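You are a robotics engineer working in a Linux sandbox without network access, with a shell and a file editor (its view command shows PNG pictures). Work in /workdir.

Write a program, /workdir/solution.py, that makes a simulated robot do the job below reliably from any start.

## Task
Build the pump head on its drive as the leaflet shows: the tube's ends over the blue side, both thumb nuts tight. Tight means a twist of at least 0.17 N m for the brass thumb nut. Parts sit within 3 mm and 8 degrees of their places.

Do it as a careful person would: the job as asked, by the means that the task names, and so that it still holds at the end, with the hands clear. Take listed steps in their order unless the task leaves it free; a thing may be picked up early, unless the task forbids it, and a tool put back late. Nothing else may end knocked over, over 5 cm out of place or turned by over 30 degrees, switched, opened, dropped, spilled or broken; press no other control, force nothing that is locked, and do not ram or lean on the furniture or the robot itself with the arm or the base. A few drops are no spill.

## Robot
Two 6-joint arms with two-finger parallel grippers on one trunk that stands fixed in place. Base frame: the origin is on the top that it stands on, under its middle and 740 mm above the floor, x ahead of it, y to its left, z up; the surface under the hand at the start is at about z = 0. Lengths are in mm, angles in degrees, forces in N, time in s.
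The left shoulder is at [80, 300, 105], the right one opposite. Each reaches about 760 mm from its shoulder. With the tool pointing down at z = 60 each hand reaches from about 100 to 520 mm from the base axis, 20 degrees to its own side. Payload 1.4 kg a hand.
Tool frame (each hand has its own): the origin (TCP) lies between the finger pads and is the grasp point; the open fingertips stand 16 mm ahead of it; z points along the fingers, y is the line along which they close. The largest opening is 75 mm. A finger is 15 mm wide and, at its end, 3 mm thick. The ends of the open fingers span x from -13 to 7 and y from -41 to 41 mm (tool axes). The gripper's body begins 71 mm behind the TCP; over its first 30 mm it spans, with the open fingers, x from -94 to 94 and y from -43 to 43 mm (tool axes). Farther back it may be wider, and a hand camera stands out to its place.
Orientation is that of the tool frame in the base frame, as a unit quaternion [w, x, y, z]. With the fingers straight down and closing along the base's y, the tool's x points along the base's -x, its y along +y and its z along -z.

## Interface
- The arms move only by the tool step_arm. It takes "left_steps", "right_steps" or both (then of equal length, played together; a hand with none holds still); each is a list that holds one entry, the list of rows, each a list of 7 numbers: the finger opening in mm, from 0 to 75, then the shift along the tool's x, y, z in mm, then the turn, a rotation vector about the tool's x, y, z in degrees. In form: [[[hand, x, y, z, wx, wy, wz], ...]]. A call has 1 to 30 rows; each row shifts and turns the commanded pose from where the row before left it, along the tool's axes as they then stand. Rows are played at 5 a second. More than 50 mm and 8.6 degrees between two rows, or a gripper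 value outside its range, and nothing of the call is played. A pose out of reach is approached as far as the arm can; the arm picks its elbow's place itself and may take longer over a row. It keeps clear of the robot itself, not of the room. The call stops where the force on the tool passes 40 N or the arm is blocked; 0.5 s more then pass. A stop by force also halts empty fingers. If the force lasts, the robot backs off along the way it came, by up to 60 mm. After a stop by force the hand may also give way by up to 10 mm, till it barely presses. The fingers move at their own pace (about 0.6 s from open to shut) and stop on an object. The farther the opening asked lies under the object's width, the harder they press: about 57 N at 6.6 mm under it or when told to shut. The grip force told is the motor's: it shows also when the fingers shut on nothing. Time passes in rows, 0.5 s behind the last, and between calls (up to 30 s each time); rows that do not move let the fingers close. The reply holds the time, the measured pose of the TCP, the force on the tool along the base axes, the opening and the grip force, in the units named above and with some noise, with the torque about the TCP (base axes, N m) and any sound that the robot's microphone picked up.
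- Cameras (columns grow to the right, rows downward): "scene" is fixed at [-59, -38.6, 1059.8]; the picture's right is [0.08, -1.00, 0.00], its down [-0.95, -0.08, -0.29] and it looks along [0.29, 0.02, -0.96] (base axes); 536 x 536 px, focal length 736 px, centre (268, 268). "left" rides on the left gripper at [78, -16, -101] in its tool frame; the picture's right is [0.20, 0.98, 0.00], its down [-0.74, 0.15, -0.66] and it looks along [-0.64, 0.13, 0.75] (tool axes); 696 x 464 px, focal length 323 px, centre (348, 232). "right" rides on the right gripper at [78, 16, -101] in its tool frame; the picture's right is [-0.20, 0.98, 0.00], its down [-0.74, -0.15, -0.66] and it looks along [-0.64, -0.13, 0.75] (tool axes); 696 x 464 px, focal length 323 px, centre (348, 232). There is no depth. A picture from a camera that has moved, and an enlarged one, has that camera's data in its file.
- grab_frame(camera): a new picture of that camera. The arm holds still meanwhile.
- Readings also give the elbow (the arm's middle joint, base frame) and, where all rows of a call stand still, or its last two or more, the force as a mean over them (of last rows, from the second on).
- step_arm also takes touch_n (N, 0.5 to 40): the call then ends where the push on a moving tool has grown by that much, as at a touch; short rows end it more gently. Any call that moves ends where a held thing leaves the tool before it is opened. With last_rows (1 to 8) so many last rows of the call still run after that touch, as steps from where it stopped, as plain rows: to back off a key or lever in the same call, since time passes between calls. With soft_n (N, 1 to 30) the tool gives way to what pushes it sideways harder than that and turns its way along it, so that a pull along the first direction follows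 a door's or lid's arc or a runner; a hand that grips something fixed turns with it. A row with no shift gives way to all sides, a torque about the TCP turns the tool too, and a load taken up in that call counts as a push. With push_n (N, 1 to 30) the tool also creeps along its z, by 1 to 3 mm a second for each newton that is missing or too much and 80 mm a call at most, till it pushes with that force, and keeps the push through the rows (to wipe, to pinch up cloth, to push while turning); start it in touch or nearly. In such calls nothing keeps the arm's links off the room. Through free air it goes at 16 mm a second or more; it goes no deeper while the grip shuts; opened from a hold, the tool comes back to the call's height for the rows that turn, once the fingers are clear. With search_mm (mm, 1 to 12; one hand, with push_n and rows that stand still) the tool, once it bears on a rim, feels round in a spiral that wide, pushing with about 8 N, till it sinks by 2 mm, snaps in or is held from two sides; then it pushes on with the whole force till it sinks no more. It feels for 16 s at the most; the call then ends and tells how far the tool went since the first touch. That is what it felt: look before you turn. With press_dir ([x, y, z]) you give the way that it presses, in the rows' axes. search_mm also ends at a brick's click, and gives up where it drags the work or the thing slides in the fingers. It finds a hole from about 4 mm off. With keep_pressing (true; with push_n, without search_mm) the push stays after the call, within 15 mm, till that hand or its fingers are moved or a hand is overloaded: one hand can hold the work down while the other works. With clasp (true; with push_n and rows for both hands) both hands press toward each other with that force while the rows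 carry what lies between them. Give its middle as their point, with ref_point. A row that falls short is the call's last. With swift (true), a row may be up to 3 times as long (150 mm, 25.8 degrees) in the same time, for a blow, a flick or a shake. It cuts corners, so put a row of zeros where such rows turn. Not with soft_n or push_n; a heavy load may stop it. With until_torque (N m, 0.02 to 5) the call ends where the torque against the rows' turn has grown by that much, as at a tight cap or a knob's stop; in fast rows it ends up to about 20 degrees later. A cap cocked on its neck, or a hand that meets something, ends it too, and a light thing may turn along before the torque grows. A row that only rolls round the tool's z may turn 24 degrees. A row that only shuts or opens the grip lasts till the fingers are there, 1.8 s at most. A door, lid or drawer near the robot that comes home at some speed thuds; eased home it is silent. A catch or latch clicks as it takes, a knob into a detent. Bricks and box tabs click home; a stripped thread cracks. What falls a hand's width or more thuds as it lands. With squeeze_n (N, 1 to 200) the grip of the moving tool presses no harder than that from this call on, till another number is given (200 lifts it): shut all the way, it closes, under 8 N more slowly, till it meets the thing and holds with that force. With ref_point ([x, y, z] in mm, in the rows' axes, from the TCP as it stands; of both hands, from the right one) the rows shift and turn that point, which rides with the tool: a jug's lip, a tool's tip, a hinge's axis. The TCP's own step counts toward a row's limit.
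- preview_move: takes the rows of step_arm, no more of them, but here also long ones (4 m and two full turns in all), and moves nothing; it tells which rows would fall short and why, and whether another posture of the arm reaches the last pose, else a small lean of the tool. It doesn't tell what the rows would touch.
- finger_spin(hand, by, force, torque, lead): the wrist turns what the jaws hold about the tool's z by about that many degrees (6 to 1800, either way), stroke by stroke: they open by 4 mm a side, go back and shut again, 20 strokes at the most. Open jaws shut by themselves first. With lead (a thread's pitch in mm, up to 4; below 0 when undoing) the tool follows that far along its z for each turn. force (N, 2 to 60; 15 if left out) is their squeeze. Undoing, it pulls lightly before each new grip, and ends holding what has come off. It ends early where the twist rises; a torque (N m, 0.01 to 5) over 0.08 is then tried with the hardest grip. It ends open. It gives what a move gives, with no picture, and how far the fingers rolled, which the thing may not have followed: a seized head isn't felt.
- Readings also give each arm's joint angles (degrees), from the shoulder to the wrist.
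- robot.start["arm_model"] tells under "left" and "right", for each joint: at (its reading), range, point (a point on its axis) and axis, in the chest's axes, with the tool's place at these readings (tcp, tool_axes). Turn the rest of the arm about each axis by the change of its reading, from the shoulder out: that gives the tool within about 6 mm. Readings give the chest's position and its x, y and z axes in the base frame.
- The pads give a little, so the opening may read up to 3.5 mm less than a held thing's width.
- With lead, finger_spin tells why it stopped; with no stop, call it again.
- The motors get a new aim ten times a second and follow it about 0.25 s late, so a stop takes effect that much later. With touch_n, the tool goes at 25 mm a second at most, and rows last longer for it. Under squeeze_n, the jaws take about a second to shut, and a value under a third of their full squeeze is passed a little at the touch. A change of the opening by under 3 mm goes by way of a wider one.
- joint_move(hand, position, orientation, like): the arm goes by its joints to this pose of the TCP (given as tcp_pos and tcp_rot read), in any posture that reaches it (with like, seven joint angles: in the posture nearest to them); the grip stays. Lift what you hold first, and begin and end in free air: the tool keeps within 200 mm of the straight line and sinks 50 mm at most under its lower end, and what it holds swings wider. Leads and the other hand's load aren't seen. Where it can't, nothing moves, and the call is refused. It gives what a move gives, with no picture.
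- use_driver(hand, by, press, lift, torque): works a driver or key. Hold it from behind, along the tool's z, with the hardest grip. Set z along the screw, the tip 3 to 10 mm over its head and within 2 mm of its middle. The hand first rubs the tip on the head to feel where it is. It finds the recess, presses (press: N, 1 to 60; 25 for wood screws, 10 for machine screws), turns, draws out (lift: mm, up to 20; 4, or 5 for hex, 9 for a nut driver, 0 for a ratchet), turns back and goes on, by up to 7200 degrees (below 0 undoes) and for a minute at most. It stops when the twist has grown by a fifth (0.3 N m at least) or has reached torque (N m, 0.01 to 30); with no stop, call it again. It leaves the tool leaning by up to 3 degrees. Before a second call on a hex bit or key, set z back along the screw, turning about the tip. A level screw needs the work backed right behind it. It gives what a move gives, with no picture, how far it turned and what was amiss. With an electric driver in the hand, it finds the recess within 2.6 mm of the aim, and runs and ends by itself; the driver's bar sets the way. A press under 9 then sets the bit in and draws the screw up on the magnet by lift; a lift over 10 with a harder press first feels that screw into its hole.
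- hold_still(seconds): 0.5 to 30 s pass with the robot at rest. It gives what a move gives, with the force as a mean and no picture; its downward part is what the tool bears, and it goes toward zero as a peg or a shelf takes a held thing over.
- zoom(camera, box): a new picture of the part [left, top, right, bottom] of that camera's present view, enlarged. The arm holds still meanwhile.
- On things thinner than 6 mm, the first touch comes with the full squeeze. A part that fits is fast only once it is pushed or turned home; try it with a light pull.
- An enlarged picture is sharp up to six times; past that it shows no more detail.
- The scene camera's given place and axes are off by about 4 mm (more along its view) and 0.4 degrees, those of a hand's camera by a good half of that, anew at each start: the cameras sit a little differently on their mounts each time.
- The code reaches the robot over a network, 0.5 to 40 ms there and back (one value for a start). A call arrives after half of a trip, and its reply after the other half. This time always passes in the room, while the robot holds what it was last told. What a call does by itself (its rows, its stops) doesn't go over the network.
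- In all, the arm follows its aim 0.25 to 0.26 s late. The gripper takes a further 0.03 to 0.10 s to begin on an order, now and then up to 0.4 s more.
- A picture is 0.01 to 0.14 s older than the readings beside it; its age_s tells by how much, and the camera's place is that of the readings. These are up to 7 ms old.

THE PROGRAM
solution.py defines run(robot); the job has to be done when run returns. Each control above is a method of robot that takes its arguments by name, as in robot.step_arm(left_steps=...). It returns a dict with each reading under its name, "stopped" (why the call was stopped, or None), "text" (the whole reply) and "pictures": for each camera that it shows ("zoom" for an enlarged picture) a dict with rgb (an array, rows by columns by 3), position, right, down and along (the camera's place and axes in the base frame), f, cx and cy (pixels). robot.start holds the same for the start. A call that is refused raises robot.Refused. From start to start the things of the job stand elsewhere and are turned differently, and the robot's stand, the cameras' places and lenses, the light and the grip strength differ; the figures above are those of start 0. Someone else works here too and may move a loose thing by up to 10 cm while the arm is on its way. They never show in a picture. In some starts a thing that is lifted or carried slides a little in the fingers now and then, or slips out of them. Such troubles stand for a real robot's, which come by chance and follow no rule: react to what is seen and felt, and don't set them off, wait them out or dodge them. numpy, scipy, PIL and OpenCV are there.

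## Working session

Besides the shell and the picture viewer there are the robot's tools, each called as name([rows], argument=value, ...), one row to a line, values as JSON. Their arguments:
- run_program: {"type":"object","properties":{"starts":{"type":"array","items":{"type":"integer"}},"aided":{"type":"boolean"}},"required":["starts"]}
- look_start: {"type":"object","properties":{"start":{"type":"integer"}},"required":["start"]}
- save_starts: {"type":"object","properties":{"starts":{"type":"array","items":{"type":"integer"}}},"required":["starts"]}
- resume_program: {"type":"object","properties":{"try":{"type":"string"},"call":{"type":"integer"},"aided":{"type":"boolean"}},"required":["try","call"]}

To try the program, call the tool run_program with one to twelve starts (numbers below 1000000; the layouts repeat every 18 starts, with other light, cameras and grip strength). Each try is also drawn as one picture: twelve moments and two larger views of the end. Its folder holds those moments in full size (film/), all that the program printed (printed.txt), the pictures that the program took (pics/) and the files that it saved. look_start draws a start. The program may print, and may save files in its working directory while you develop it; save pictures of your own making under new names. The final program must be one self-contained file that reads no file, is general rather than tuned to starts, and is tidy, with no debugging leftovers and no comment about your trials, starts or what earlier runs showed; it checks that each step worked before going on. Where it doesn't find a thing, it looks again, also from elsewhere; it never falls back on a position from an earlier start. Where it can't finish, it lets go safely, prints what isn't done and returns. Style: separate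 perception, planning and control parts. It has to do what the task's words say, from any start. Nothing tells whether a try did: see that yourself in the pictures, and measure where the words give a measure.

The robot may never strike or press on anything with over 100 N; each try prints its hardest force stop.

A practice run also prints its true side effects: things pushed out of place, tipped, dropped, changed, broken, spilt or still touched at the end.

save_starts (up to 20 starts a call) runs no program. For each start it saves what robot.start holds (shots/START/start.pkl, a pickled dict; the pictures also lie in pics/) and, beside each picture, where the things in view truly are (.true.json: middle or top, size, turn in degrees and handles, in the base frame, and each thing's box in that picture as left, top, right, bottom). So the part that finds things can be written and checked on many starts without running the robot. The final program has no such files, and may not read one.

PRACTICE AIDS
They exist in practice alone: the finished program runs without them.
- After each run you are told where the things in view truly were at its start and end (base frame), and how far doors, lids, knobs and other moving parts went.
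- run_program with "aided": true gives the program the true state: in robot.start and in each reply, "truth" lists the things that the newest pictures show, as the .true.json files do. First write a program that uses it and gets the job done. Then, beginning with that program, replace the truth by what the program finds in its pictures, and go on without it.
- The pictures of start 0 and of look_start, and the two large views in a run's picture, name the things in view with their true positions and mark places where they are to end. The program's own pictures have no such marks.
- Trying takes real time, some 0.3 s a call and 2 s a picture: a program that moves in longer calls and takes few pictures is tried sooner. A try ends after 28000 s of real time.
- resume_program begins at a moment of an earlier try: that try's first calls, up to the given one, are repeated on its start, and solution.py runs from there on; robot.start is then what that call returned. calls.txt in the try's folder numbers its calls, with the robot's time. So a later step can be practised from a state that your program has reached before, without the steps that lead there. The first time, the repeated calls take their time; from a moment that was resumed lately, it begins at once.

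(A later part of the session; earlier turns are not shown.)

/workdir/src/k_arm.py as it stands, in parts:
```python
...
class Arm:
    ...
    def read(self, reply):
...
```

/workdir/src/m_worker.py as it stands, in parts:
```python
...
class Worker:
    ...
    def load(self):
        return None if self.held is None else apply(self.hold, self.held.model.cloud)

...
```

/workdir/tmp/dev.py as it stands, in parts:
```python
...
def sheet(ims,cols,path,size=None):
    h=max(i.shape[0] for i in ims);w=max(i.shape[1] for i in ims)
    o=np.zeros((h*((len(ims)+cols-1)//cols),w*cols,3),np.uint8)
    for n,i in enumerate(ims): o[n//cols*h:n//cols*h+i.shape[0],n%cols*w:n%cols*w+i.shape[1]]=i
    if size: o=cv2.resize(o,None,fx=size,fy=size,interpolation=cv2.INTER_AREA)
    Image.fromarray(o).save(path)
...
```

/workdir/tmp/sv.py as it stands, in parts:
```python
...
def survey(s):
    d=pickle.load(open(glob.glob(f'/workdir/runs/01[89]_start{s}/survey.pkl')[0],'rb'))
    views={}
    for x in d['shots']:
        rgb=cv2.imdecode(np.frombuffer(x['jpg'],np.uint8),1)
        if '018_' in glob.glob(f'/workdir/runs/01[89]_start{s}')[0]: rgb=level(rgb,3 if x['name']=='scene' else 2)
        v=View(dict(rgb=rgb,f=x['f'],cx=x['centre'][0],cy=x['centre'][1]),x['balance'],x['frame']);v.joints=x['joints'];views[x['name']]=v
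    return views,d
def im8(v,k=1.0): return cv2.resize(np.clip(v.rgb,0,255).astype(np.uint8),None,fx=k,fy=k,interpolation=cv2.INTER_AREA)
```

```bash
cd /workdir && cat src/g_space.py src/h_plan.py src/k_arm.py
```

```text
# ---------------------------------------------------------------- planning: free space and paths

MAST = Solid([cylinder(52, 0, 40), cylinder(46, 40, 95),
              np.vstack([around(24, 80), around(30, 650, (-170, 0))])])
ARM_BASES = Solid([cylinder(50, 0, 165, (65, y)) for y in (-300, 300)])


@functools.lru_cache(maxsize=None)
def hand_cloud(opening, side):
    """Points on the hand in tool axes, closer together toward the fingertips."""
    fingers = [finger_pieces(s, opening) for s in (1, -1)]
    return np.vstack([Solid([f[0] for f in fingers]).cloud(4.0), Solid([f[1] for f in fingers]).cloud(8.0),
                      Solid(hand_solid(opening).pieces[2:4] + hand_solid(opening).pieces[6:]
                            + [block((66, 94), (-16 * side - 14, -16 * side + 14), (-118, -86))]).cloud(16.0)])


def arm_solid(kinematics, joints):
    tool, points, _ = kinematics.chain(joints)
    around_joint = block((-45, 45), (-45, 45), (-45, 45))
    links = [np.vstack([a + around_joint, b + around_joint]) for a, b in zip(points[1:4], points[2:5])]
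    return Solid(links + [apply(tool, block((-98, 94), (-64, 64), (-170, -50))), apply(tool, block((-52, 7), (-58, 58), (-50, 16)))])


def eased(kinematics, tool, margin=3.0, radius=0.0):
    """A tool pose leaned outward just enough to come within reach, and raised by what a load of that radius dips."""
    tips = apply(tool, [0, 0, 16])
    axis = np.cross(unit([*(tips[:2] - kinematics.base), 0]), UP)
    for lean in range(70):
        leaned = shifted(turned(tool, axis * lean, tips), UP * radius * math.sin(math.radians(lean)))
        if kinematics.margin(kinematics.inverse(leaned)) >= margin:
            return leaned
    return tool


class Space:
    """What one arm must keep clear of: the table, the robot, and the solids given with their poses."""

    def __init__(self, kinematics, obstacles):
        self.kinematics = kinematics
        self.obstacles = [(solid, inv(frame)) for solid, frame in obstacles] + [(MAST, np.eye(4)), (ARM_BASES, np.eye(4))]

    def wrist_cloud(self, frames):
        """The wrist motor, which stands out from the hand in the plane of the arm."""
        wrist = frames[:, :3, :3] @ self.kinematics.wrist + frames[:, :3, 3]
        across = unit(np.cross(UP, wrist - [*self.kinematics.base, 0]))
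        out = unit(np.cross(frames[:, :3, 2], across))
        axes = np.stack([out, across, np.cross(out, across)], 1)
        return wrist[:, None] + block((30, 65, 100), (-32, 0, 32), (-32, 32)) @ axes

    def points(self, frames, opening, load=None):
        frames = np.reshape(frames, (-1, 4, 4))
        cloud = hand_cloud(round(opening), self.kinematics.side)
        cloud = cloud if load is None else np.vstack([cloud, load])
        points = cloud @ frames[:, :3, :3].transpose(0, 2, 1) + frames[:, None, :3, 3]
        return np.concatenate([points, self.wrist_cloud(frames)], 1)

    def clearance(self, frames, opening, load=None):
        """For each tool pose, the least distance of the hand (and the load's points) from anything."""
        points = self.points(frames, opening, load)
        gaps = [solid.distance(apply(back, points)).min(-1) for solid, back in self.obstacles]
        return np.min(gaps + [points[..., 2].min(1)], 0)

    def crowding(self, frame, opening, rise, floor):
        """A cost for coming down onto a tool pose, which grows with everything that the hand passes closely."""
        points = self.points([shifted(frame, UP * z) for z in (0, rise / 2, rise)], opening).reshape(-1, 3)
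        gaps = np.concatenate([solid.gaps(apply(back, points), 14.0) for solid, back in self.obstacles]
                              + [[min(points[:, 2].min() - floor, 14.0)]])
        return ((14 - gaps) ** 3 / 1000).sum() + 10 * np.maximum(0.5 - gaps, 0).max()

    def hidden(self, points, eye):
        """The share of the points that the obstacles hide from the eye."""
        return np.any([solid.hides(apply(back, points), apply(back, eye), -1.0) for solid, back in self.obstacles], 0).mean()

    def route(self, start, goal, opening, load=None, wanted=25.0):
        """Joint angles along a way from start to goal, over cruising postures where the straight way is too tight."""
        def cruise(joints, lift):
            return np.array([joints[0], lift, 82 - lift * 0.75, 80, 90, joints[5]])

        def raised(joints, by):
            return np.minimum(joints + [0, -by * 0.3, -by * 0.7, by * 0.4, 0, 0], np.maximum(joints, self.top))

        ends = self.clearance([self.kinematics.forward(q) for q in (start, goal)], opening, load)
        options = [[]] + [[raised(start, by), raised(goal, by)] for by in (10, 20)]
        for lift in (0, -25):
            a, b = cruise(start, lift), cruise(goal, lift)
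            options += [[a], [b], [a, b], [raised(start, 12), a, b, raised(goal, 12)]]
        best = None
        for stops in options:
            path = self.joined([start, *stops, goal])
            frames = np.array([self.kinematics.forward(q) for q in path])
            run = np.concatenate([[0], np.cumsum(np.linalg.norm(np.diff(frames[:, :3, 3], axis=0), axis=1))])
            needed = np.minimum(wanted, np.minimum(ends[0] + 0.3 * run, ends[1] + 0.3 * (run[-1] - run)) - 3)
            lack = (needed - self.clearance(frames, opening, load)).max()
            if best is None or lack < best[0]:
                best = lack, [start, *stops, goal]
            if lack <= 0:
                break
        return best

    @property
    def top(self):
        return self.kinematics.limits[:, 1] - 3

    @staticmethod
    def joined(stops, step=3.0):
        legs = [np.linspace(a, b, int(np.abs(b - a).max() / step) + 2)[1:] for a, b in zip(stops, stops[1:])]
        return np.vstack([stops[0], *legs])


# ---------------------------------------------------------------- planning: grasps and seats

class Grip:
    """How a kind of part is held: the width between the fingers, and the height of their tips on the part."""

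    def __init__(self, width, tips, leans, spots=None, lean_cost=0.1, let_go=4.0, drop=0.0):
        self.width, self.tips, self.drop = width, tips, drop
        self.opening, self.let_go = min(width + 14, 75.0), width + 2 * let_go
        spots = spots or [((0, 0), heading) for heading in range(0, 360, 10)]
        self.grasps = np.array([self.grasp(spot, heading, lean) for spot, heading in spots for lean in leans])
        self.costs = np.array([lean_cost * abs(lean) for _ in spots for lean in leans])

    def grasp(self, spot, heading, lean):
        turn = tool_down(heading, lean)
        dip = min((turn @ [x, 0, 4])[2] for x in (-4.5, 7))
        return pose(np.array([*spot, self.tips - dip]) - turn @ [0, 0, 12], turn)


LEANS = (0, 5, -5, 10, -10, 15, 20, 25)
TRACK_WALL = [(around(38.5, 0, start=angle, end=angle, count=1)[0, :2], angle + side)
              for angle in range(40, 141, 10) for side in (-90, 90)]
GRIPS = {ROTOR: Grip(50, 1.5, LEANS), ROLLER: Grip(19, 4.0, LEANS), DISC: Grip(50, 1.2, LEANS),
         TRACK: Grip(12, 25.0, LEANS, TRACK_WALL, drop=8.0), COVER: Grip(20, 10.0, LEANS),
         NUT: Grip(24.5, 4.5, LEANS, lean_cost=1.0)}


class Seat:
    """Where a part belongs on the thing that carries it; the entry is how far above that it first touches."""

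    def __init__(self, model, carrier, offset, entry):
        self.model, self.carrier, self.offset, self.entry = model, carrier, offset, entry
        self.turns = np.arange(0, 360, model.period if model.period > 20 else 15)

    def frame(self, turn=0.0):
        return self.carrier.frame @ pose(self.offset, yaw=turn)


def reach_cost(kinematics, tools, rise):
    """A cost for working at tool poses and so far above them: infinite out of reach, small well inside it."""
    joints = kinematics.inverse(tools)
    margin = np.minimum(kinematics.margin(joints), kinematics.margin(kinematics.inverse(shifted(tools, UP * rise))))
    cost = np.maximum(9 - margin, 0) ** 2 / 25 + np.abs(joints[..., 5]) / 200
    return np.where(margin > 2.0, cost, np.inf)


class Planner:
    """Chooses how one arm takes a part, and how it then brings it to its seat."""

    def __init__(self, space, eye, part):
        self.space, self.kinematics, self.eye = space, space.kinematics, eye
        self.part, self.grip = part, GRIPS[part.model]

    def pick_cost(self, tool):
        part = self.part
        seen = apply(part.frame, part.model.cloud[::3])
        hidden = self.space.hidden(seen, apply(shifted(tool, UP * 30), self.eye))
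        return self.space.crowding(tool, self.grip.opening, 40, part.corners[:, 2].min()) + 12 * hidden

    def seat_cost(self, tool, seat):
        return self.space.crowding(shifted(tool, UP * self.grip.drop), self.grip.let_go, max(seat.entry + 8, 20), 0.0)

    def choose(self, seat=None, near=None):
        """The cheapest grasp as (cost, grasp); near is a tool pose that it should stay close to."""
        picks = self.part.frame @ self.grip.grasps
        costs = (self.grip.costs + reach_cost(self.kinematics, picks, 15))[:, None]
        if near is not None:
            costs = costs + np.linalg.norm(picks[:, :3, :3] - near[:3, :3], axis=(1, 2))[:, None] * 2
        if seat is not None:
            places = np.array([seat.frame(turn) @ self.grip.grasps for turn in seat.turns]).swapaxes(0, 1)
            costs = costs + reach_cost(self.kinematics, places, seat.entry + 6)
        at_pick, at_seat, best = {}, {}, (np.inf, None)
        for i, j in zip(*np.unravel_index(np.argsort(costs, None), costs.shape)):
            least = min(at_pick.values(), default=0), min(at_seat.values(), default=0)
            if costs[i, j] + (sum(least) if len(at_pick) > 12 else 0) >= best[0]:
                break
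            if i not in at_pick:
                at_pick[i] = self.pick_cost(picks[i])
            cost = costs[i, j] + at_pick[i]
            if seat is not None and cost + least[1] < best[0]:
                key = tuple(np.round(places[i, j, :3].ravel() * ([8, 8, 8, 0.3] * 3)))
                if key not in at_seat:
                    at_seat[key] = self.seat_cost(places[i, j], seat)
                cost += at_seat[key]
            elif seat is not None:
                continue
            if cost < best[0]:
                best = cost, self.grip.grasps[i]
        return best

    def turn_for(self, seat, hold):
        """The best of the seat's turns for the part as it lies in the hand, or None."""
        tools = np.array([seat.frame(turn) @ inv(hold) for turn in seat.turns])
        costs = [cost + self.seat_cost(tool, seat) if cost < np.inf else cost
                 for tool, cost in zip(tools, reach_cost(self.kinematics, tools, seat.entry + 5))]
        return seat.turns[np.argmin(costs)] if min(costs) < np.inf else None


# ---------------------------------------------------------------- control: one arm

class Setback(Exception):
    """A step did not work; the job looks again and tries anew."""


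class Arm:
    """Moves one arm to true tool poses, making up for the friction and the bias of its joints."""

    FRICTION = np.array([0.25, 0.7, 0.7, 0.35, 0.35, 0.3])
    SIDES = np.array([1, 1, 1, -1, 1, 1])
    TRIMMING = [0, 1, 3, 5]

    def __init__(self, robot, hand):
        self.robot, self.hand = robot, hand
        model = robot.start["arm_model"][hand], np.array(robot.start["chest position"])
        self.as_read, self.kinematics = Kinematics(*model), Kinematics(*model)
        self.opening = 75.0
        self.read(robot.start)
        self.aim = self.joints
        self.lag, self.way = np.zeros(6), np.zeros(6)

    def read(self, reply):
        w, *xyz = reply[self.hand + "_tcp_rot"]
        joints = self.as_read.inverse(pose(reply[self.hand + "_tcp_pos"], Rotation.from_quat([*xyz, w]).as_matrix()))
        told = np.delete(reply[self.hand + "_joint angles"], 2)
        self.joints = joints if np.abs(joints - told).max() < 1.0 else told
        self.width = reply[self.hand + "_grip_width"]
        self.reply = reply
        if reply["stopped"]:
            self.aim = self.joints
        return reply["stopped"]

    @property
    def tool(self):
        return self.kinematics.forward(self.joints)

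    @property
    def screen(self):
        return hand_solid(round(self.width)), self.tool, 1.2

    def correct(self, true_tool):
        """Changes the bias so that the present readings mean this pose."""
        for _ in range(3):
            miss = np.concatenate([true_tool[:3, 3] - self.tool[:3, 3], rotvec(true_tool @ inv(self.tool))])
            slope = self.kinematics.jacobian(self.joints)
            self.kinematics.bias = self.kinematics.bias + np.linalg.solve(slope.T @ slope + 0.01 * np.eye(6), slope.T @ miss)

    def posture(self, tool):
        joints = self.kinematics.inverse(tool)
        if self.kinematics.margin(joints) < -2.0:
            raise Setback("a pose is out of reach")
        return joints

    def play(self, postures, openings=None, **options):
        """Plays one row for each posture; gives why the arm stopped early, or None."""
        postures = np.clip(postures, *(self.as_read.limits + [0.3, -0.3]).T)
        openings = [self.opening] * len(postures) if openings is None else openings
        for first in range(0, len(postures), 30):
            rows = []
            for joints, self.opening in zip(postures[first:first + 30], openings[first:]):
                step = inv(self.as_read.forward(self.aim)) @ self.as_read.forward(joints)
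                rows.append([float(v) for v in (self.opening, *step[:3, 3], *rotvec(step))])
                self.aim = joints
            if self.read(self.robot.step_arm(**{self.hand + "_steps": [rows]}, **options)):
                return self.reply["stopped"]
        return None

    def rows_through(self, stops, shift=40.0, turn=8.0):
        """Postures along straight lines in joint space, with the tool at most so far apart."""
        rows = []
        for a, b in zip(stops, stops[1:]):
            probe = [self.as_read.forward(q) for q in np.linspace(a, b, 13)]
            steps = [inv(p) @ q for p, q in zip(probe, probe[1:])]
            longest = max(max(np.linalg.norm(s[:3, 3]) / shift, np.linalg.norm(rotvec(s)) / turn) for s in steps)
            rows += list(np.linspace(a, b, math.ceil(12 * longest + 1e-6) + 1)[1:])
        return rows

    def jump(self, joints):
        """Goes by the joints to a posture, which also makes the commanded pose known again."""
        self.aim = np.clip(joints, *(self.as_read.limits + [1.0, -1.0]).T)
        frame = self.as_read.forward(self.aim)
        x, y, z, w = Rotation.from_matrix(frame[:3, :3]).as_quat().tolist()
        try:
            self.read(self.robot.joint_move(hand=self.hand, position=frame[:3, 3].tolist(), orientation=[w, x, y, z],
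                                            like=np.insert(self.aim, 2, 0).tolist()))
        except self.robot.Refused as refusal:
            self.aim = self.joints
            raise Setback(f"the {self.hand} arm cannot go there: {refusal}") from None

    def follow(self, stops):
        """Goes through free air along postures."""
        rows = self.rows_through([self.aim, *stops])
        self.way = np.zeros(6)
        if self.play(rows + rows[-1:]):
            raise Setback(f"the {self.hand} arm was stopped on its way: {self.reply['stopped']}")
        if np.abs(self.joints - stops[-1]).max() > 4.0:
            self.jump(stops[-1])

    def grip(self, opening, **options):
        return self.play([self.aim] * 2, [opening] * 2, **options)

    def line_to(self, goal, step):
        """Rows that take the tool straight from its aim to a pose, leading by the lag."""
        start = self.kinematics.forward(self.aim - self.lag)
        shift, turn = goal[:3, 3] - start[:3, 3], rotvec(goal @ inv(start))
        count = math.ceil(max(np.linalg.norm(shift) / step, np.linalg.norm(turn) / 4.0) + 1e-6)
        frames = [shifted(turned(start, turn * s, start[:3, 3]), shift * s) for s in np.arange(1, count + 1) / count]
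        return [self.posture(eased(self.kinematics, frame, margin=-1.0)) + self.lag for frame in frames]

    def slide(self, goal, step=4.0, **options):
        rows = self.line_to(goal, step)
        self.way = np.zeros(6)
        return self.play(rows + rows[-1:], **options)

    def relax(self):
        """Takes back the command to where the arm is, so that it presses no more."""
        self.lag, self.way = np.zeros(6), np.zeros(6)
        rows = self.rows_through([self.aim, self.joints])
        self.play(rows + rows[-1:])

    def approach(self, aim, chosen):
        """Backs the chosen joints off and brings them to an aim, each always from the same side."""
        before = aim - chosen * self.way * (2 * self.FRICTION + 0.3)
        if self.play(self.rows_through([self.aim, before], 15.0, 5.0) + [before, (before + aim) / 2, aim, aim]):
            raise Setback(f"the {self.hand} arm met something: {self.reply['stopped']}")

    def settle(self, goal, tolerance, tries, point=(0, 0, 16), radius=0.0):
        """Brings a point of the tool onto its goal, and trims each way of missing it with one joint alone."""
        target = self.posture(goal)
        if not self.way.any() or np.abs(self.joints - target).max() > 1.2:
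            self.lag, self.way = (self.lag if self.way.any() else self.SIDES * self.FRICTION), self.SIDES
            self.approach(target + self.lag, np.ones(6))
        for _ in range(tries):
            slope = self.kinematics.jacobian(self.joints)
            slope[:3] += np.radians(np.cross(slope[3:].T, self.tool[:3, :3] @ point)).T
            slope = slope[np.ix_([0, 1, 2, 5], self.TRIMMING)]
            miss = [*(apply(goal, point) - apply(self.tool, point)), rotvec(goal @ inv(self.tool))[2]]
            change = np.linalg.solve(slope, miss)
            wrong = np.abs(change) * np.linalg.norm(slope * [[1], [1], [0.25], [math.radians(radius)]], axis=0) > tolerance
            if not wrong.any():
                break
            chosen, step = np.zeros(6), np.zeros(6)
            chosen[self.TRIMMING], step[self.TRIMMING] = wrong, change * wrong
            self.approach(self.aim + 0.8 * step, chosen)
        self.lag = self.aim - self.joints

    def dip(self, depth):
        """Lowers the tool by the shoulder alone, so that the other joints stay exactly as they are."""
        step = np.eye(6)[1] * depth / -self.kinematics.jacobian(self.joints)[2, 1]
        start = np.where(step, self.joints + self.FRICTION, self.aim)
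        self.lag = start - self.joints
        return self.play([start + step * share for share in (0.2, 0.4, 0.6, 0.8, 1, 1)])
```

```bash
cd /workdir && cat src/m_worker.py exp/common.py exp/trace.py exp/e5.py exp/e9.py exp/resumed.py
```

```text
# ---------------------------------------------------------------- control: an arm with its camera

class Bench:
    """What is known to be on the table."""

    def __init__(self):
        self.things = []

    def all(self, model):
        return [thing for thing in self.things if thing.model is model]

    @property
    def drive(self):
        return self.all(DRIVE)[0]

    def near(self, point, distance, *without):
        return [thing for thing in self.things if thing not in without
                and thing.model.solid.distance(apply(inv(thing.frame), point[None]), distance)[0] < distance]

    def screens(self, thing, *without):
        """The things that may hide a part of this one."""
        return [(KNOB if other.model is COVER else other.model.solid, other.frame, 0.3)
                for other in self.near(thing.middle, thing.model.radius + 70, thing, *without)
                if other.corners[:, 2].max() > thing.frame[2, 3] + 2]


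class Worker:
    """One arm with its camera: looks at things, takes them and puts them in place."""

    PARKED = np.array([-8.0, -28.0, 100.0, 82.0, 90.0, 0.0])

    def __init__(self, robot, hand, bench):
        self.arm = Arm(robot, hand)
        self.camera = HandCamera(robot, self.arm)
        self.bench, self.other = bench, None
        self.held, self.hold = None, None
        self.drive_bias = None

    def space(self, *without):
        obstacles = [(thing.model.solid, thing.frame) for thing in self.bench.things if thing not in (self.held, *without)]
        other = self.other.arm
        return Space(self.arm.kinematics, obstacles + [(arm_solid(other.kinematics, other.joints), np.eye(4))])

    def planner(self, part):
        return Planner(self.space(part), self.camera.mount[:3, 3], part)

    @property
    def load(self):
        return None if self.held is None else apply(self.hold, self.held.model.cloud)

    def screens(self, thing, *without):
        if self.held is not None:
            self.held.frame = self.arm.tool @ self.hold
        return [self.arm.screen] + self.bench.screens(thing, *without)

    def travel(self, joints, opening=None):
        width = self.arm.width if opening is None else max(opening, self.arm.width)
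        lack, stops = self.space().route(self.arm.joints, joints, width, self.load)
        if lack > 12:
            raise Setback("there is no free way")
        self.arm.opening = self.arm.opening if opening is None else opening
        self.arm.follow(stops[1:])

    def hover(self, tool, heights, wanted, opening=None):
        """Goes to the lowest of the heights over a tool pose at which the hand is clear of everything."""
        space, radius = self.space(), 10.0 if self.held is None else self.held.model.radius
        for height in heights:
            above = eased(self.arm.kinematics, shifted(tool, UP * height), radius=radius)
            if space.clearance(above, opening or self.arm.width, self.load)[0] >= wanted:
                break
        self.travel(self.arm.posture(above), opening)

    def park(self):
        if np.abs(self.arm.joints - self.PARKED).max() > 5:
            self.travel(self.PARKED)

    def rise(self, height):
        radius = 0.0 if self.held is None else self.held.model.radius
        self.arm.slide(eased(self.arm.kinematics, shifted(self.arm.tool, UP * height), radius=radius), 8.0)

    def register(self, thing, fit):
        """Takes a thing to be where it is known to be, and corrects the arm by where its camera saw it."""
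        self.arm.correct(thing.frame @ inv(fit.frame) @ self.arm.tool)

    def see_drive(self, reach):
        drive = self.bench.drive
        view = self.camera.close_up(apply(drive.frame, block((-75, 75), (-60, 60), (DECK, STUD_TOP))), reach)
        track = [thing for thing in self.bench.all(TRACK) if thing.mounted]
        model, screens, spread = DRIVE_WITH_TRACK if track else DRIVE, self.screens(drive, *track), [10, 10, 10, 5, 5, 5]
        fit = refine([view], model, drive.frame, spread, 3.0, screens) if reach <= 4 else None
        if fit is None or fit.score < 0.7:
            fit = match(view, model, drive.frame, max(reach, 12), spread, screens, (-4, 0, 4), (-14, -7, 0, 7, 14))
        if fit.score < 0.5:
            raise Setback("the drive is not where it was")
        self.register(drive, fit)
        self.drive_bias = self.arm.kinematics.bias

    def meet_drive(self):
        """Looks at the drive from high above, to learn the arm's bias there."""
        centre = apply(self.bench.drive.frame, UP * STUD_TOP)
        out = centre[:2] - self.arm.kinematics.base
        self.hover(pose(centre + UP * 16, tool_down(math.degrees(math.atan2(out[1], out[0])))), (45,), 0, 75.0)
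        self.see_drive(35)
        self.camera.calibrate()
        self.see_drive(4)

    def see_loose(self, part):
        """Finds a loose part from above it, and the things around it in the same picture."""
        model, view = part.model, self.camera.whole()
        turns = {ROTOR: range(0, 120, 12), DISC: range(0, 120, 15), NUT: (0, 9), ROLLER: (0,)}.get(model, (-5, 0, 5))
        rough = match(view, model, part.frame, 28, [10, 10, 10, 8, 8, 10], self.screens(part), turns, (-12, -4, 4, 12))
        view_near = self.camera.close_up(apply(rough.frame, model.corners), 6)
        fit = max((refine([view_near], model, rough.frame @ pose(yaw=turn), [10, 10, 10, 8, 8, 10], 2.5, self.screens(part))
                   for turn in ((0, 4.5, 9, 13.5) if model is NUT else (0,))), key=lambda fit: fit.score)
        if fit.score < 0.55:
            raise Setback(f"the {model.name} is not where it was")
        shift = part.middle - apply(fit.frame, UP * model.height / 2)
        self.arm.correct(shifted(self.arm.tool, shift))
        part.frame, view.frame = shifted(fit.frame, shift), self.camera.frame
        for thing in self.bench.near(part.middle, 100, part):
            if thing.model.edges and not thing.mounted and thing.model is not DRIVE:
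                fit = match(view, thing.model, thing.frame, 12, [6, 6, 2, 2, 2, 3], self.screens(thing))
                if fit.score > 0.6 and fit.count > 30:
                    thing.frame = fit.frame

    def see_near(self, thing, spread, view=None):
        view = view or self.camera.close_up(thing.corners, 6)
        return refine([view], thing.model, thing.frame, spread, 2.5, self.screens(thing))

    def see_held(self, view=None):
        """Measures how the part lies in the hand."""
        part, spread = self.held, [4, 4, 4, 4, 4, 5]
        screens = self.screens(part)
        view = view or self.camera.close_up(part.corners, 6)
        fit = self.see_near(part, spread, view)
        if fit.score < 0.7:
            turns = (0, 4.5, 9, 13.5) if part.model is NUT else (0,)
            fit = max(fit, match(view, part.model, part.frame, 8, spread, screens, turns, (-5, 0, 5)), key=lambda f: f.score)
        if fit.score < 0.5 or self.arm.width < GRIPS[part.model].width - 6:
            raise Setback(f"the {part.model.name} is not in the hand as it should be")
        part.frame, self.hold = fit.frame, inv(self.arm.tool) @ fit.frame

    def pick(self, part, seat=None):
        arm, grip = self.arm, GRIPS[part.model]
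        top, near = part.model.height - grip.tips, None
        for _ in range(3):
            cost, grasp = self.planner(part).choose(seat, near)
            if grasp is None:
                raise Setback(f"the {part.model.name} cannot be grasped")
            if near is not None and np.linalg.norm(rotvec(inv(near) @ part.frame @ grasp)) < 25:
                break
            self.hover(part.frame @ grasp, top + np.array([26, 40, 60, 80, 110]), 20, grip.opening)
            near = part.frame @ grasp
            self.see_loose(part)
        ahead = UP * min(top + 4, 14)
        arm.slide(shifted(part.frame @ grasp, ahead + UP * 6), 8.0)
        arm.settle(shifted(part.frame @ grasp, ahead), 1.5, 0)
        fit = self.see_near(part, [4, 4, 4, 3, 3, 4])
        if fit.score < 0.55:
            raise Setback(f"the {part.model.name} is not where it was")
        part.frame = fit.frame
        arm.settle(shifted(part.frame @ grasp, ahead), 0.7, 3)
        arm.slide(part.frame @ grasp)
        arm.grip(0.0)
        self.held, self.hold = part, inv(grasp)
        self.rise(30)
        self.see_held()

    def release(self):
        arm, part = self.arm, self.held
        part.frame = arm.tool @ self.hold
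        arm.relax()
        arm.grip(GRIPS[part.model].let_go)
        self.held = None
        self.rise(max(part.corners[:, 2].max() - apply(arm.tool, [0, 0, 16])[2], 0) + 25)

    def see_work(self, seat, reach=4):
        """Measures the drive, the part in the hand and what will carry it; gives the part's pose in its seat."""
        self.see_drive(reach)
        carrier = seat.carrier
        if carrier.model is ROTOR:
            self.held.frame = self.arm.tool @ self.hold
            view = self.camera.close_up(np.vstack([self.held.corners, carrier.corners]), 4)
            self.see_held(view)
            fit = self.see_near(carrier, [0.5, 0.5, 0.1, 0.1, 0.1, 3], view)
            if fit.score > 0.5:
                carrier.frame = fit.frame
        else:
            self.see_held()
        return inv(seat.frame()) @ self.held.frame

    def insert(self, seat):
        """Brings the held part over its seat and down onto it."""
        arm, part, grip = self.arm, self.held, GRIPS[seat.model]
        arm.kinematics.bias = self.drive_bias
        turn = self.planner(part).turn_for(seat, self.hold)
        if turn is None:
            raise Setback(f"the {part.model.name} cannot be brought to its seat as it is held")

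        def tool_at(height):
            return shifted(seat.frame(turn), UP * height) @ inv(self.hold)

        def line_up(tolerance, tries):
            arm.settle(tool_at(seat.entry + 4), tolerance, tries, self.hold[:3, 3], part.model.radius * (part.model.period > 20))

        self.hover(tool_at(STUD_TOP - seat.frame()[2, 3]), (20, 35), 15)
        self.see_work(seat, 15)
        arm.slide(eased(arm.kinematics, tool_at(seat.entry + 10), 0.0, part.model.radius), 8.0)
        for _ in range(5):
            line_up(0.8, 2)
            self.see_work(seat)
            line_up(0.35, 6)
            arm.dip(apply(inv(seat.frame()) @ arm.tool, self.hold[:3, 3])[2] - seat.entry + 7)
            place = self.see_work(seat)
            if place[2, 3] < seat.entry - 2.5:
                break
            self.rise(6)
        else:
            raise Setback(f"the {part.model.name} does not go onto its seat")
        if place[2, 3] > grip.drop + 1:
            arm.slide(tool_at(grip.drop - 1.5), 3.0)
            self.see_work(seat)
        part.mounted = True
        self.release()
        part.frame = seat.frame(turn)
        self.see_drive(4)
        fit = self.see_near(part, [2, 2, 3, 3, 3, 4])
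        part.frame = fit.frame
        return inv(seat.frame(turn)) @ fit.frame
import pickle,time
np.set_printoptions(precision=2,suppress=True,linewidth=200)
def quat(R):
    q=Rotation.from_matrix(R).as_quat();return [float(q[3]),*map(float,q[:3])]
def tcp(r,h):
    q=r[h+'_tcp_rot'];return pose(r[h+'_tcp_pos'],Rotation.from_quat([*q[1:],q[0]]).as_matrix())
def desc(T): return f"[{T[0,3]:.1f} {T[1,3]:.1f} {T[2,3]:.1f}] y{yaw_of(T):.1f} t{tilt_of(T):.1f}"
MODELS={'spare pump drive':DRIVE,'pump rotor':ROTOR,'pump roller':ROLLER,'roller keeper disc':DISC,'tube track':TRACK,'pump head cover':COVER,'brass thumb nut':NUT,'pump leaflet':LEAFLET,'rotor parts board':BOARDS[0],'pump housing board':BOARDS[1]}
def true_things(truth):
    out=[]
    for t in truth:
        m=MODELS.get(t['name'])
        if m is None: continue
        T=pose(np.array(t['centre'])-[0,0,t['size'][2]/2],yaw=t['yaw'])
        if m is TRACK: T=T@pose([0,7,0])
        if m is LEAFLET: T[2,3]=0
        out.append(Thing(m,T))
    return out
# tracing wrappers, development only
LOG=[];PICS=[0];CALLS=[0];DEPTH=[0];T0=time.process_time()
def say(*a): print(f"{CALLS[0]:4d}"+"  "*DEPTH[0],*a)
class Spy:
    def __init__(s,r): s.r=r;s.start=r.start;s.Refused=r.Refused
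    def __getattr__(s,n):
        def f(**k):
            r=getattr(s.r,n)(**k);CALLS[0]+=1
            if r.get('stopped'): say('!! stopped',n,r['stopped'])
            if n=='finger_spin' or any(w in r.get('text','') for w in ('sound','heard','short')): say('>>',n,[l for l in r['text'].split('\n') if not l.startswith(('left_','right_','chest'))])
            for p in r.get('pictures',{}).values(): p['call']=CALLS[0]
            return r
        return f
_vi=View.__init__
def _init(s,picture,*a,**k): _vi(s,picture,*a,**k);s.call=picture.get('call',0);s.balance=a[0] if a else 1
View.__init__=_init
def _logfit(views,model,frame,screens,fit,kind):
    v=views[0]
    say(f"  {kind} {model.name} s{fit.score:.2f} n{fit.count} pic{v.call} moved",offset_between(frame,fit.frame,UP*model.height/2).round(1))
    LOG.append(dict(call=v.call,model=model.name,cam=v.frame.copy(),balance=v.balance,guess=frame,frame=fit.frame,score=fit.score,screens=[(s.pieces,f,g) for s,f,g in screens]))
_refine,_match=refine,match;INNER=[0]
def refine(views,model,frame,spread,reach,screens=(),*a,**k):
    fit=_refine(views,model,frame,spread,reach,screens,*a,**k)
    if not INNER[0]: _logfit(views,model,frame,screens,fit,'refine')
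    return fit
def match(view,model,guess,reach,spread,screens=(),*a,**k):
    INNER[0]+=1
    try: fit=_match(view,model,guess,reach,spread,screens,*a,**k)
    finally: INNER[0]-=1
    if not INNER[0]: _logfit([view],model,guess,screens,fit,'match')
    return fit
def show(x):
    if isinstance(x,Thing): return x.model.name+desc(x.frame)
    if isinstance(x,np.ndarray) and x.shape==(4,4): return desc(x)
    if isinstance(x,(tuple,list)): return '('+' '.join(map(show,x))+')'
    if isinstance(x,Seat): return f'seat{np.round(x.offset)}'
    if isinstance(x,Model): return x.name
    if isinstance(x,Worker): return x.arm.hand
    if isinstance(x,float): return f'{x:.2f}'
    return str(x) if isinstance(x,(int,str,np.ndarray,type(None),bool)) else type(x).__name__
def trace(cls,name,after=None,before=True):
    if not hasattr(cls,name): return
    f=getattr(cls,name)
    def g(s,*a,**k):
        who=s.arm.hand[0] if hasattr(s,'arm') else s.hand[0] if hasattr(s,'hand') else ''
        if before: say(who,name,show(a));DEPTH[0]+=1
        try: r=f(s,*a,**k)
        except Setback as e: say('SETBACK in',name,e);raise
        finally: DEPTH[0]-=before
        if after: say(who,name,'->',after(s,r,*a))
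        return r
    setattr(cls,name,g)
for n in ('pick','release','meet_drive','put_down','tighten','stand_up','press'): trace(Worker,n)
trace(Worker,'insert',lambda s,r,*a:show(r))
trace(Worker,'see_work',lambda s,r,*a:show(r)+f" lag {s.arm.aim-s.arm.joints} F {s.arm.reply[s.arm.hand+'_wrist_force']}",False)
trace(Worker,'see_held',lambda s,r,*a:f"hold {s.hold[:3,3]} axis {s.hold[:3,2]*57.3} width {s.arm.width}",False)
trace(Worker,'register',lambda s,r,*a:f"bias {s.arm.kinematics.bias}",False)
trace(Worker,'travel',lambda s,r,*a:f"q {s.arm.joints.round()} at {s.arm.tool[:3,3].round()}",False)
trace(Arm,'settle',lambda s,r,*a:f"miss {s.tool[:3,3]-a[0][:3,3]} rot {rotvec(s.tool@inv(a[0]))}",False)
trace(Planner,'choose',lambda s,r,*a:f"{s.kinematics.side} {r[0]:.1f} "+('' if r[1] is None else f"lean {np.degrees(np.arcsin(r[1][2,0]))*-1:.0f} cpu {time.process_time()-T0:.0f}"),False)
def dump(): pickle.dump(LOG,open('fits.pkl','wb'));say('cpu',round(time.process_time()-T0))
def run(robot):
    robot=Spy(robot)
    bench=Bench();bench.things=true_things(robot.start['truth'])
    L,R=W=[Worker(robot,h,bench) for h in HANDS];L.other,R.other=R,L
    try:
        for w in W: w.arm.jump(w.PARKED)
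        L.meet_drive()
        def mount(part,seat):
            costs=[w.planner(part).choose(seat)[0] for w in W];w=W[int(np.argmin(costs))]
            w.other.park()
            if w.drive_bias is None: w.meet_drive()
            w.pick(part,seat);w.insert(seat)
        drive=bench.drive;rotor=bench.all(ROTOR)[0]
        mount(rotor,Seat(ROTOR,drive,(0,0,DECK),8))
        for part,pin in zip(bench.all(ROLLER),PINS): mount(part,Seat(ROLLER,rotor,(*pin,8),23))
        mount(bench.all(DISC)[0],Seat(DISC,rotor,(0,0,24),7))
        mount(bench.all(TRACK)[0],Seat(TRACK,drive,(0,0,DECK),46))
        mount(bench.all(COVER)[0],Seat(COVER,drive,(0,0,DECK+34),12))
    except Setback as e: print('END',e)
    finally: dump()
def run(robot):
    truth=[robot.start['truth']];shots=[]
    robot=Spy(robot)
    bench=Bench()
    L,R=W=[Worker(robot,h,bench) for h in HANDS];L.other,R.other=R,L
    scene=Camera(robot,'scene')
    def keep(name,view,cam):
        shots.append(dict(name=name,jpg=cv2.imencode('.png',np.clip(view.rgb/cam.balance,0,255).round().astype(np.uint8))[1].tobytes(),balance=cam.balance,frame=view.frame,f=view.f,centre=view.centre,joints=[w.arm.joints for w in W],time=L.arm.reply['time']))
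    import io,contextlib
    with contextlib.redirect_stdout(io.StringIO()):
        for w in W: w.arm.jump(w.PARKED)
        keep('scene',scene.mosaic(3),scene)
        out=[]
        for w in W:
            m0=w.camera.mount;w.camera.calibrate();out.append(f"{w.camera.mount_score:.2f} {(w.camera.mount-m0)[:3,3]}")
            keep(w.arm.hand+'0',w.camera.mosaic(2),w.camera)
            w.travel(w.PARKED+[68,0,0,0,0,0])
            keep(w.arm.hand+'1',w.camera.mosaic(2),w.camera)
            w.park()
    print(out)
    pickle.dump(dict(shots=shots,truth=truth,start={k:v for k,v in robot.start.items() if k!='pictures'}),open('survey.pkl','wb'))
import json,glob
def resumed(robot,start):
    first=pickle.load(open(f'/workdir/shots/{start}/start.pkl','rb'))
    robot=Spy(robot);robot.start=first
    bench=Bench();bench.things=true_things(json.load(open(glob.glob(f'/workdir/shots/{start}/pics/*scene*.true.json')[0]))['things'])
    drive=bench.drive
    for m,off in ((ROTOR,(0,0,DECK)),(DISC,(0,0,DECK+24)),(TRACK,(0,0,DECK)),(COVER,(0,0,DECK+34))):
        t=bench.all(m)[0];t.frame=drive.frame@pose(off);t.mounted=True
    bench.things=[t for t in bench.things if t.model is not ROLLER]
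    L,R=W=[Worker(robot,h,bench) for h in HANDS];L.other,R.other=R,L
    r=robot.hold_still(seconds=0.5)
    for w in W: w.arm.read(r);w.arm.aim=w.arm.joints;w.arm.jump(w.arm.joints)
    return robot,bench,L,R
```

```bash
cd /workdir && cat exp/e7.py exp/e8.py tmp/dev.py tmp/sv.py tmp/t2.py tmp/t3.py tmp/ed.py tmp/fits.py; ls runs shots/0 shots/0/pics
```

```text
import json,glob
def resumed(robot,start):
    first=pickle.load(open(f'/workdir/shots/{start}/start.pkl','rb'))
    robot=Spy(robot);robot.start=first
    bench=Bench();bench.things=true_things(json.load(open(glob.glob(f'/workdir/shots/{start}/pics/*scene*.true.json')[0]))['things'])
    drive=bench.drive
    for m,off in ((ROTOR,(0,0,DECK)),(DISC,(0,0,DECK+24)),(TRACK,(0,0,DECK)),(COVER,(0,0,DECK+34))):
        t=bench.all(m)[0];t.frame=drive.frame@pose(off);t.mounted=True
    bench.things=[t for t in bench.things if t.model is not ROLLER]
    L,R=W=[Worker(robot,h,bench) for h in HANDS];L.other,R.other=R,L
    r=robot.hold_still(seconds=0.5)
    for w in W: w.arm.read(r);w.arm.aim=w.arm.joints;w.arm.jump(w.arm.joints)
    return robot,bench,L,R
def run(robot):
    robot,bench,L,R=resumed(robot,6);drive=bench.drive
    try:
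        R.arm.opening=28;R.rise(30);R.park();L.meet_drive()
        part=bench.all(NUT)[0];seat=Seat(NUT,drive,(*STUDS[0],DECK+39),7)
        self=L;arm=L.arm
        L.pick(part,seat)
        arm.kinematics.bias = self.drive_bias
        turns=[t for t in range(0,360,5) if arm.kinematics.margin(arm.kinematics.inverse(seat.frame(t)@inv(self.hold)))>5]
        turn=max(turns,key=lambda t:-abs(arm.kinematics.inverse(seat.frame(t)@inv(self.hold))[5]-70))
        def tool_at(height):
            return shifted(seat.frame(turn), UP * height) @ inv(self.hold)
        def line_up(tolerance, tries):
            arm.settle(tool_at(seat.entry + 4), tolerance, tries, self.hold[:3, 3], 0)
        self.hover(tool_at(STUD_TOP - seat.frame()[2, 3]), (20, 35), 15)
        self.see_work(seat, 15)
        arm.slide(eased(arm.kinematics, tool_at(seat.entry + 10), 0.0, part.model.radius), 8.0)
        line_up(0.8, 2)
        self.see_work(seat)
        line_up(0.35, 6)
        arm.dip(apply(inv(seat.frame()) @ arm.tool, self.hold[:3, 3])[2] - seat.entry + 5)
        place = self.see_work(seat)
        axis=seat.frame()[:3,3];start=tool_at(place[2,3]-1.5);k=arm.kinematics
        heading=math.degrees(math.atan2(-start[1,0],-start[0,0]))
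        def arc(tool,angles): return [arm.posture(turned(tool,UP*-a,axis)) for a in angles]
        def state(tag): say(tag,'T',arm.reply['left_ft_torque'],'F',arm.reply['left_wrist_force'],'lag',arm.aim-arm.joints,'off',(apply(arm.tool,[0,0,12])-axis).round(1),'w',arm.width,arm.reply['left_grasp_force'],arm.reply['time'])
        for n in range(19):
            if n:
                arm.settle(start,1.0,1);self.see_drive(4)
                fit=match(self.camera.close_up(part.corners,8),NUT,part.frame,4,[1,1,4,2,2,10],self.screens(part),(0,4.5,9,13.5),(0,))
                part.frame=fit.frame;say('NUT',n,desc(inv(seat.frame())@part.frame),'mod',round(yaw_of(part.frame)%18,1))
                start=shifted(seat.frame(),UP*(inv(seat.frame())@part.frame)[2,3])
                start=pose(start[:3,3])@GRIPS[NUT].grasp((0,0),heading,0)
                start=shifted(start,UP*1.5)
                arm.settle(start,1.0,2)
                arm.play([arm.aim]*6,[0]*6,squeeze_n=15)
            state('shut')
            for a in range(0,150,50):
                rows=arc(start,np.arange(a+6.25,a+50.1,6.25))
                if arm.play(rows+(rows[-1:] if a==100 else [])): break
                state(f' {a+50}')
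            arm.grip(45.0);self.held=None
            arm.play(arc(start,np.arange(142.5,-1,-7.5)));arm.way=np.zeros(6)
    except Setback as e: print('END',e)
    finally: dump()

def run(robot):
    robot,bench,L,R=resumed(robot,6);drive=bench.drive
    try:
        self=L;arm=L.arm;arm.opening=45.0
        part=bench.all(NUT)[0];seat=Seat(NUT,drive,(*STUDS[0],DECK+39),7);part.frame=seat.frame();part.mounted=True
        L.rise(30);L.meet_drive()
        axis=seat.frame()[:3,3]
        heading=max(range(0,360,5),key=lambda h:-abs(np.nan_to_num(arm.kinematics.inverse(pose(axis)@GRIPS[NUT].grasp((0,0),h,0))[5],nan=999)-20))
        start=shifted(pose(axis)@GRIPS[NUT].grasp((0,0),heading,0),UP*1.5)
        self.hover(start,(30,),5,45.0);self.see_drive(10)
        def look():
            self.see_drive(4)
            fit=match(self.camera.close_up(part.corners,8),NUT,part.frame,4,[1,1,4,2,2,10],self.screens(part),(0,4.5,9,13.5),(0,))
            part.frame=fit.frame;say('NUT',desc(inv(seat.frame())@part.frame),'mod',round(yaw_of(part.frame)%18,1))
        def state(tag): say(tag,'T',arm.reply['left_ft_torque'],'F',arm.reply['left_wrist_force'],'lag',arm.aim-arm.joints,'off',(apply(arm.tool,[0,0,12])-axis).round(1),'yaw %.1f'%rotvec(arm.tool@inv(start))[2],'w',arm.width,arm.reply['left_grasp_force'])
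        arm.slide(start);arm.settle(start,1.0,1);look();arm.settle(start,1.0,2)
        arm.play([arm.aim]*4,[0]*4,squeeze_n=200);state('shut')
        lag=arm.lag
        for a in range(2,31,2):
            q=arm.posture(turned(start,UP*-a,axis))+lag
            if arm.play([q]*2): break
            state(f' {a}')
        arm.relax();arm.grip(45.0);arm.slide(start);look()
    except Setback as e: print('END',e)
    finally: dump()
import glob,json,time,sys
for f in sorted(glob.glob('/workdir/src/*.py')): exec(compile(open(f).read(),f,'exec'))
exec(open('/workdir/exp/common.py').read())
from PIL import Image
def load(path):
    p={k:np.array(v) if isinstance(v,list) else v for k,v in json.load(open(path+'.json')).items()}
    p['rgb']=np.array(Image.open(path+'.png').convert('RGB'));return p
def draw(view,items,k=1.0,im=None):
    if im is None: im=cv2.resize(np.clip(view.rgb,0,255).astype(np.uint8),None,fx=k,fy=k,interpolation=cv2.INTER_CUBIC)
    for model,frame,*scr in items:
        s=Samples(view,model,frame,scr[0] if scr else ())
        if not len(s.points): continue
        off,clear=find_edges(view,s,3.0)
        nz=max(0.12*view.scale(frame[:3,3]),0.8)*1.5
        for p,o,c in zip(s.pixels,off,clear):
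            col=(0,255,0) if c>0.5 and abs(o)<nz else (255,0,255)
            cv2.circle(im,(int((p[0]*k-.5)*16),int((p[1]*k-.5)*16)),14,col,-1,cv2.LINE_AA,4)
    return im
def sheet(ims,cols,path,size=None):
    h=max(i.shape[0] for i in ims);w=max(i.shape[1] for i in ims)
    o=np.zeros((h*((len(ims)+cols-1)//cols),w*cols,3),np.uint8)
    for n,i in enumerate(ims): o[n//cols*h:n//cols*h+i.shape[0],n%cols*w:n%cols*w+i.shape[1]]=i
    if size: o=cv2.resize(o,None,fx=size,fy=size,interpolation=cv2.INTER_AREA)
    Image.fromarray(o).save(path)
def desc(T): return f"{np.round(T[:3,3],2)} yaw {yaw_of(T):.1f} tilt {tilt_of(T):.2f}"
exec(open('/workdir/tmp/dev.py').read())
def level(rgb,n):
    rgb=rgb.astype(np.float32)+.5;h,w=rgb.shape[0]//n,rgb.shape[1]//n;A=[];b=[]
    for i in range(n):
        for j in range(n):
            if j+1<n: r=np.zeros(n*n);r[i*n+j]=1;r[i*n+j+1]=-1;A.append(r);b.append(np.median(np.log(rgb[i*h:i*h+h,j*w+w+1].sum(-1)/rgb[i*h:i*h+h,j*w+w-2].sum(-1))))
            if i+1<n: r=np.zeros(n*n);r[i*n+j]=1;r[i*n+n+j]=-1;A.append(r);b.append(np.median(np.log(rgb[i*h+h+1,j*w:j*w+w].sum(-1)/rgb[i*h+h-2,j*w:j*w+w].sum(-1))))
    g=np.exp(np.linalg.lstsq(np.array(A),np.array(b),rcond=None)[0])
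    for i in range(n):
        for j in range(n): rgb[i*h:i*h+h,j*w:j*w+w]*=g[i*n+j]
    return rgb
def survey(s):
    d=pickle.load(open(glob.glob(f'/workdir/runs/01[89]_start{s}/survey.pkl')[0],'rb'))
    views={}
    for x in d['shots']:
        rgb=cv2.imdecode(np.frombuffer(x['jpg'],np.uint8),1)
        if '018_' in glob.glob(f'/workdir/runs/01[89]_start{s}')[0]: rgb=level(rgb,3 if x['name']=='scene' else 2)
        v=View(dict(rgb=rgb,f=x['f'],cx=x['centre'][0],cy=x['centre'][1]),x['balance'],x['frame']);v.joints=x['joints'];views[x['name']]=v
    return views,d
def im8(v,k=1.0): return cv2.resize(np.clip(v.rgb,0,255).astype(np.uint8),None,fx=k,fy=k,interpolation=cv2.INTER_AREA)
exec(open('/workdir/tmp/sv.py').read())
def truth(s):
    T={}
    for f in glob.glob(f'/workdir/shots/{s%18}/pics/*.true.json'):
        for t in json.load(open(f))['things']: T[t['name'],tuple(t['centre'])]=t
    return true_things(T.values())
def robot_screens(v,d,name):
    out=[(MAST,np.eye(4),0),(ARM_BASES,np.eye(4),0)]
    for h,q in zip(HANDS,v.joints):
        k=Kinematics(d['start']['arm_model'][h],np.array(d['start']['chest position']))
        out.append((hand_solid(75),k.forward(q),2.0) if name.startswith(h) else (arm_solid(k,q),np.eye(4),-15))
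    return out
if __name__=='__main__':
  for s in map(int,sys.argv[2:]):
    views,d=survey(s);T=truth(s)
    for name,v in views.items():
        if not name.startswith(tuple(sys.argv[1].split(','))): continue
        t0=time.time();rs=robot_screens(v,d,name);tm=TableMap(v,rs);out=[]
        for m,c in CLUES.items():
            row=[]
            for n,(spot,a) in enumerate(tm.spots(c)):
                if n>=c.count+4: break
                f=examine(v,m,spot,T,rs)
                e=min([np.linalg.norm((t.middle-apply(f.frame,UP*m.height/2))[:2]) for t in T if t.model is m] or [999])
                row.append(f"{'*' if e<25 else ''}{a:.2f}/{f.score:.2f}"+(f"({e:.0f})" if e<25 else ''))
            out.append(m.name[:9]+' '+' '.join(row))
        print(s,name,f'{time.time()-t0:.0f}s');print('\n'.join('   '+o for o in out))
__name__='x'
exec(open('/workdir/tmp/t2.py').read())
ims=[]
for s in (18,19,22,25):
    views,d=survey(s);T=truth(s);v=views['scene']
    t=[t for t in T if t.model is LEAFLET][0]
    c=v.cropped(t.corners,30,0.8)
    f=match(c,LEAFLET,variants(t.frame,c,(-2,0,2)),20,[6,6,3,.5,.5,8]);print(s,f.score,f.count,offset_between(t.frame,f.frame,UP*0))
    ims.append(draw(c,[(LEAFLET,f.frame)],700/c.size.max()))
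sheet(ims,2,'tmp/a.png')
def sub(p,*pairs):
    p='/workdir/'+p;s=open(p).read()
    for a,b in zip(pairs[::2],pairs[1::2]):
        assert s.count(a)==1,(s.count(a),a)
        s=s.replace(a,b)
    open(p,'w').write(s)
def between(p,a,b,new):
    p='/workdir/'+p;s=open(p).read();i=s.index(a);j=s.index(b,i) if b else len(s)
    open(p,'w').write(s[:i]+new+s[j:])
# usage: fits.py rundir call,call,...  [scale]
exec(open('/workdir/tmp/dev.py').read())
ALL={m.name:m for m in [v for v in list(globals().values()) if isinstance(v,Model)]+list(BOARDS)}
def view_of(run,call,cam=None,balance=1):
    cs=[int(l.split()[0]) for l in open(run+'/calls.txt') if l.split()[-1] in ('zoom','grab_frame')]
    fs=sorted((f for f in glob.glob(f'{run}/pics/*.png') if '/000_' not in f),key=lambda f:int(f.split('/')[-1].split('_')[0]))
    if len(fs)<len(cs):
        import os
        off=int(open(run+'/offset').read()) if os.path.exists(run+'/offset') else 0
        cs=[c-off for c in cs[-len(fs):]]
    f=fs[cs.index(call)][:-4]
    return View(load(f),balance,cam)
def entries(run):
    L=pickle.load(open(run+'/fits.pkl','rb'))
    return L
def scr(e): return [(Solid(p),f,g) for p,f,g in e['screens']]
if __name__=='__main__' and len(sys.argv)>2:
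    run=sys.argv[1] if '/' in sys.argv[1] else 'runs/'+sys.argv[1];L=entries(run);ims=[]
    for c in map(int,sys.argv[2].split(',')):
        es={e['model']+str(np.round(e['guess'][:2,3]/30)):e for e in L if e['call']==c}
        if not es: v=view_of(run,c);im=draw(v,[])
        else:
            e=list(es.values())[0];v=view_of(run,c,e['cam'],e['balance'])
            im=None
            for e in es.values():
                v.frame=e['cam'];im=draw(v,[(ALL[e['model']],e['frame'],scr(e))],1,im)
        cv2.putText(im,str(c),(5,20),0,.7,(255,255,0),2);ims.append(im)
    sheet(ims,2 if len(ims)<7 else 3,'tmp/a.png',float(sys.argv[3]) if len(sys.argv)>3 else None)
runs:
002_start12
003_start12
004_start3
005_start3
006_start3
007_start9
008_start11
009_start11
010_start13
010_start6
011_start0
012_start15
012_start6
013_start15
014_start15
014_start6
015_start6
016_start6
017_start6
018_start18
018_start19
018_start20
018_start21
018_start22
018_start23
018_start24
018_start25
018_start26

shots/0:
pics
start.pkl

shots/0/pics:
000_left.json
000_left.png
000_left.true.json
000_right.json
000_right.png
000_right.true.json
000_scene.json
000_scene.png
000_scene.true.json
```

```bash
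cd /workdir && cat > tmp/t.py <<'E'
exec(open('/workdir/tmp/sv.py').read())
ims=[]
for s in (18,19,22,25):
    views,d=survey(s);ims.append(im8(views['scene'],0.5))
sheet(ims,2,'tmp/a.png')
E
python3 tmp/t.py; python3 - <<'E'
import json
for s in (0,1,4,7):
    for t in json.load(open(f'/workdir/shots/{s}/pics/000_scene.true.json'))['things']:
        if 'leaflet' in t['name']: print(t)
E
```

```text
{'name': 'pump leaflet', 'centre': [558.0, 44.0, 133.0], 'size': [420.0, 193.0, 265.0], 'yaw': -95.0, 'tilt': 0, 'foot_top_z': [0.0, 265.0], 'box': [98, 0, 405, 169]}
{'name': 'pump leaflet', 'centre': [555.0, -16.0, 133.0], 'size': [420.0, 193.0, 265.0], 'yaw': -94.0, 'tilt': 0, 'foot_top_z': [0.0, 265.0], 'box': [177, 0, 440, 213]}
{'name': 'pump leaflet', 'centre': [627.0, -115.0, 133.0], 'size': [420.0, 193.0, 265.0], 'yaw': -88.0, 'tilt': 0, 'foot_top_z': [0.0, 265.0], 'box': [0, 108, 180, 319]}
{'name': 'pump leaflet', 'centre': [624.0, 166.0, 133.0], 'size': [420.0, 193.0, 265.0], 'yaw': -92.0, 'tilt': 0, 'foot_top_z': [0.0, 265.0], 'box': [0, 119, 195, 341]}
```

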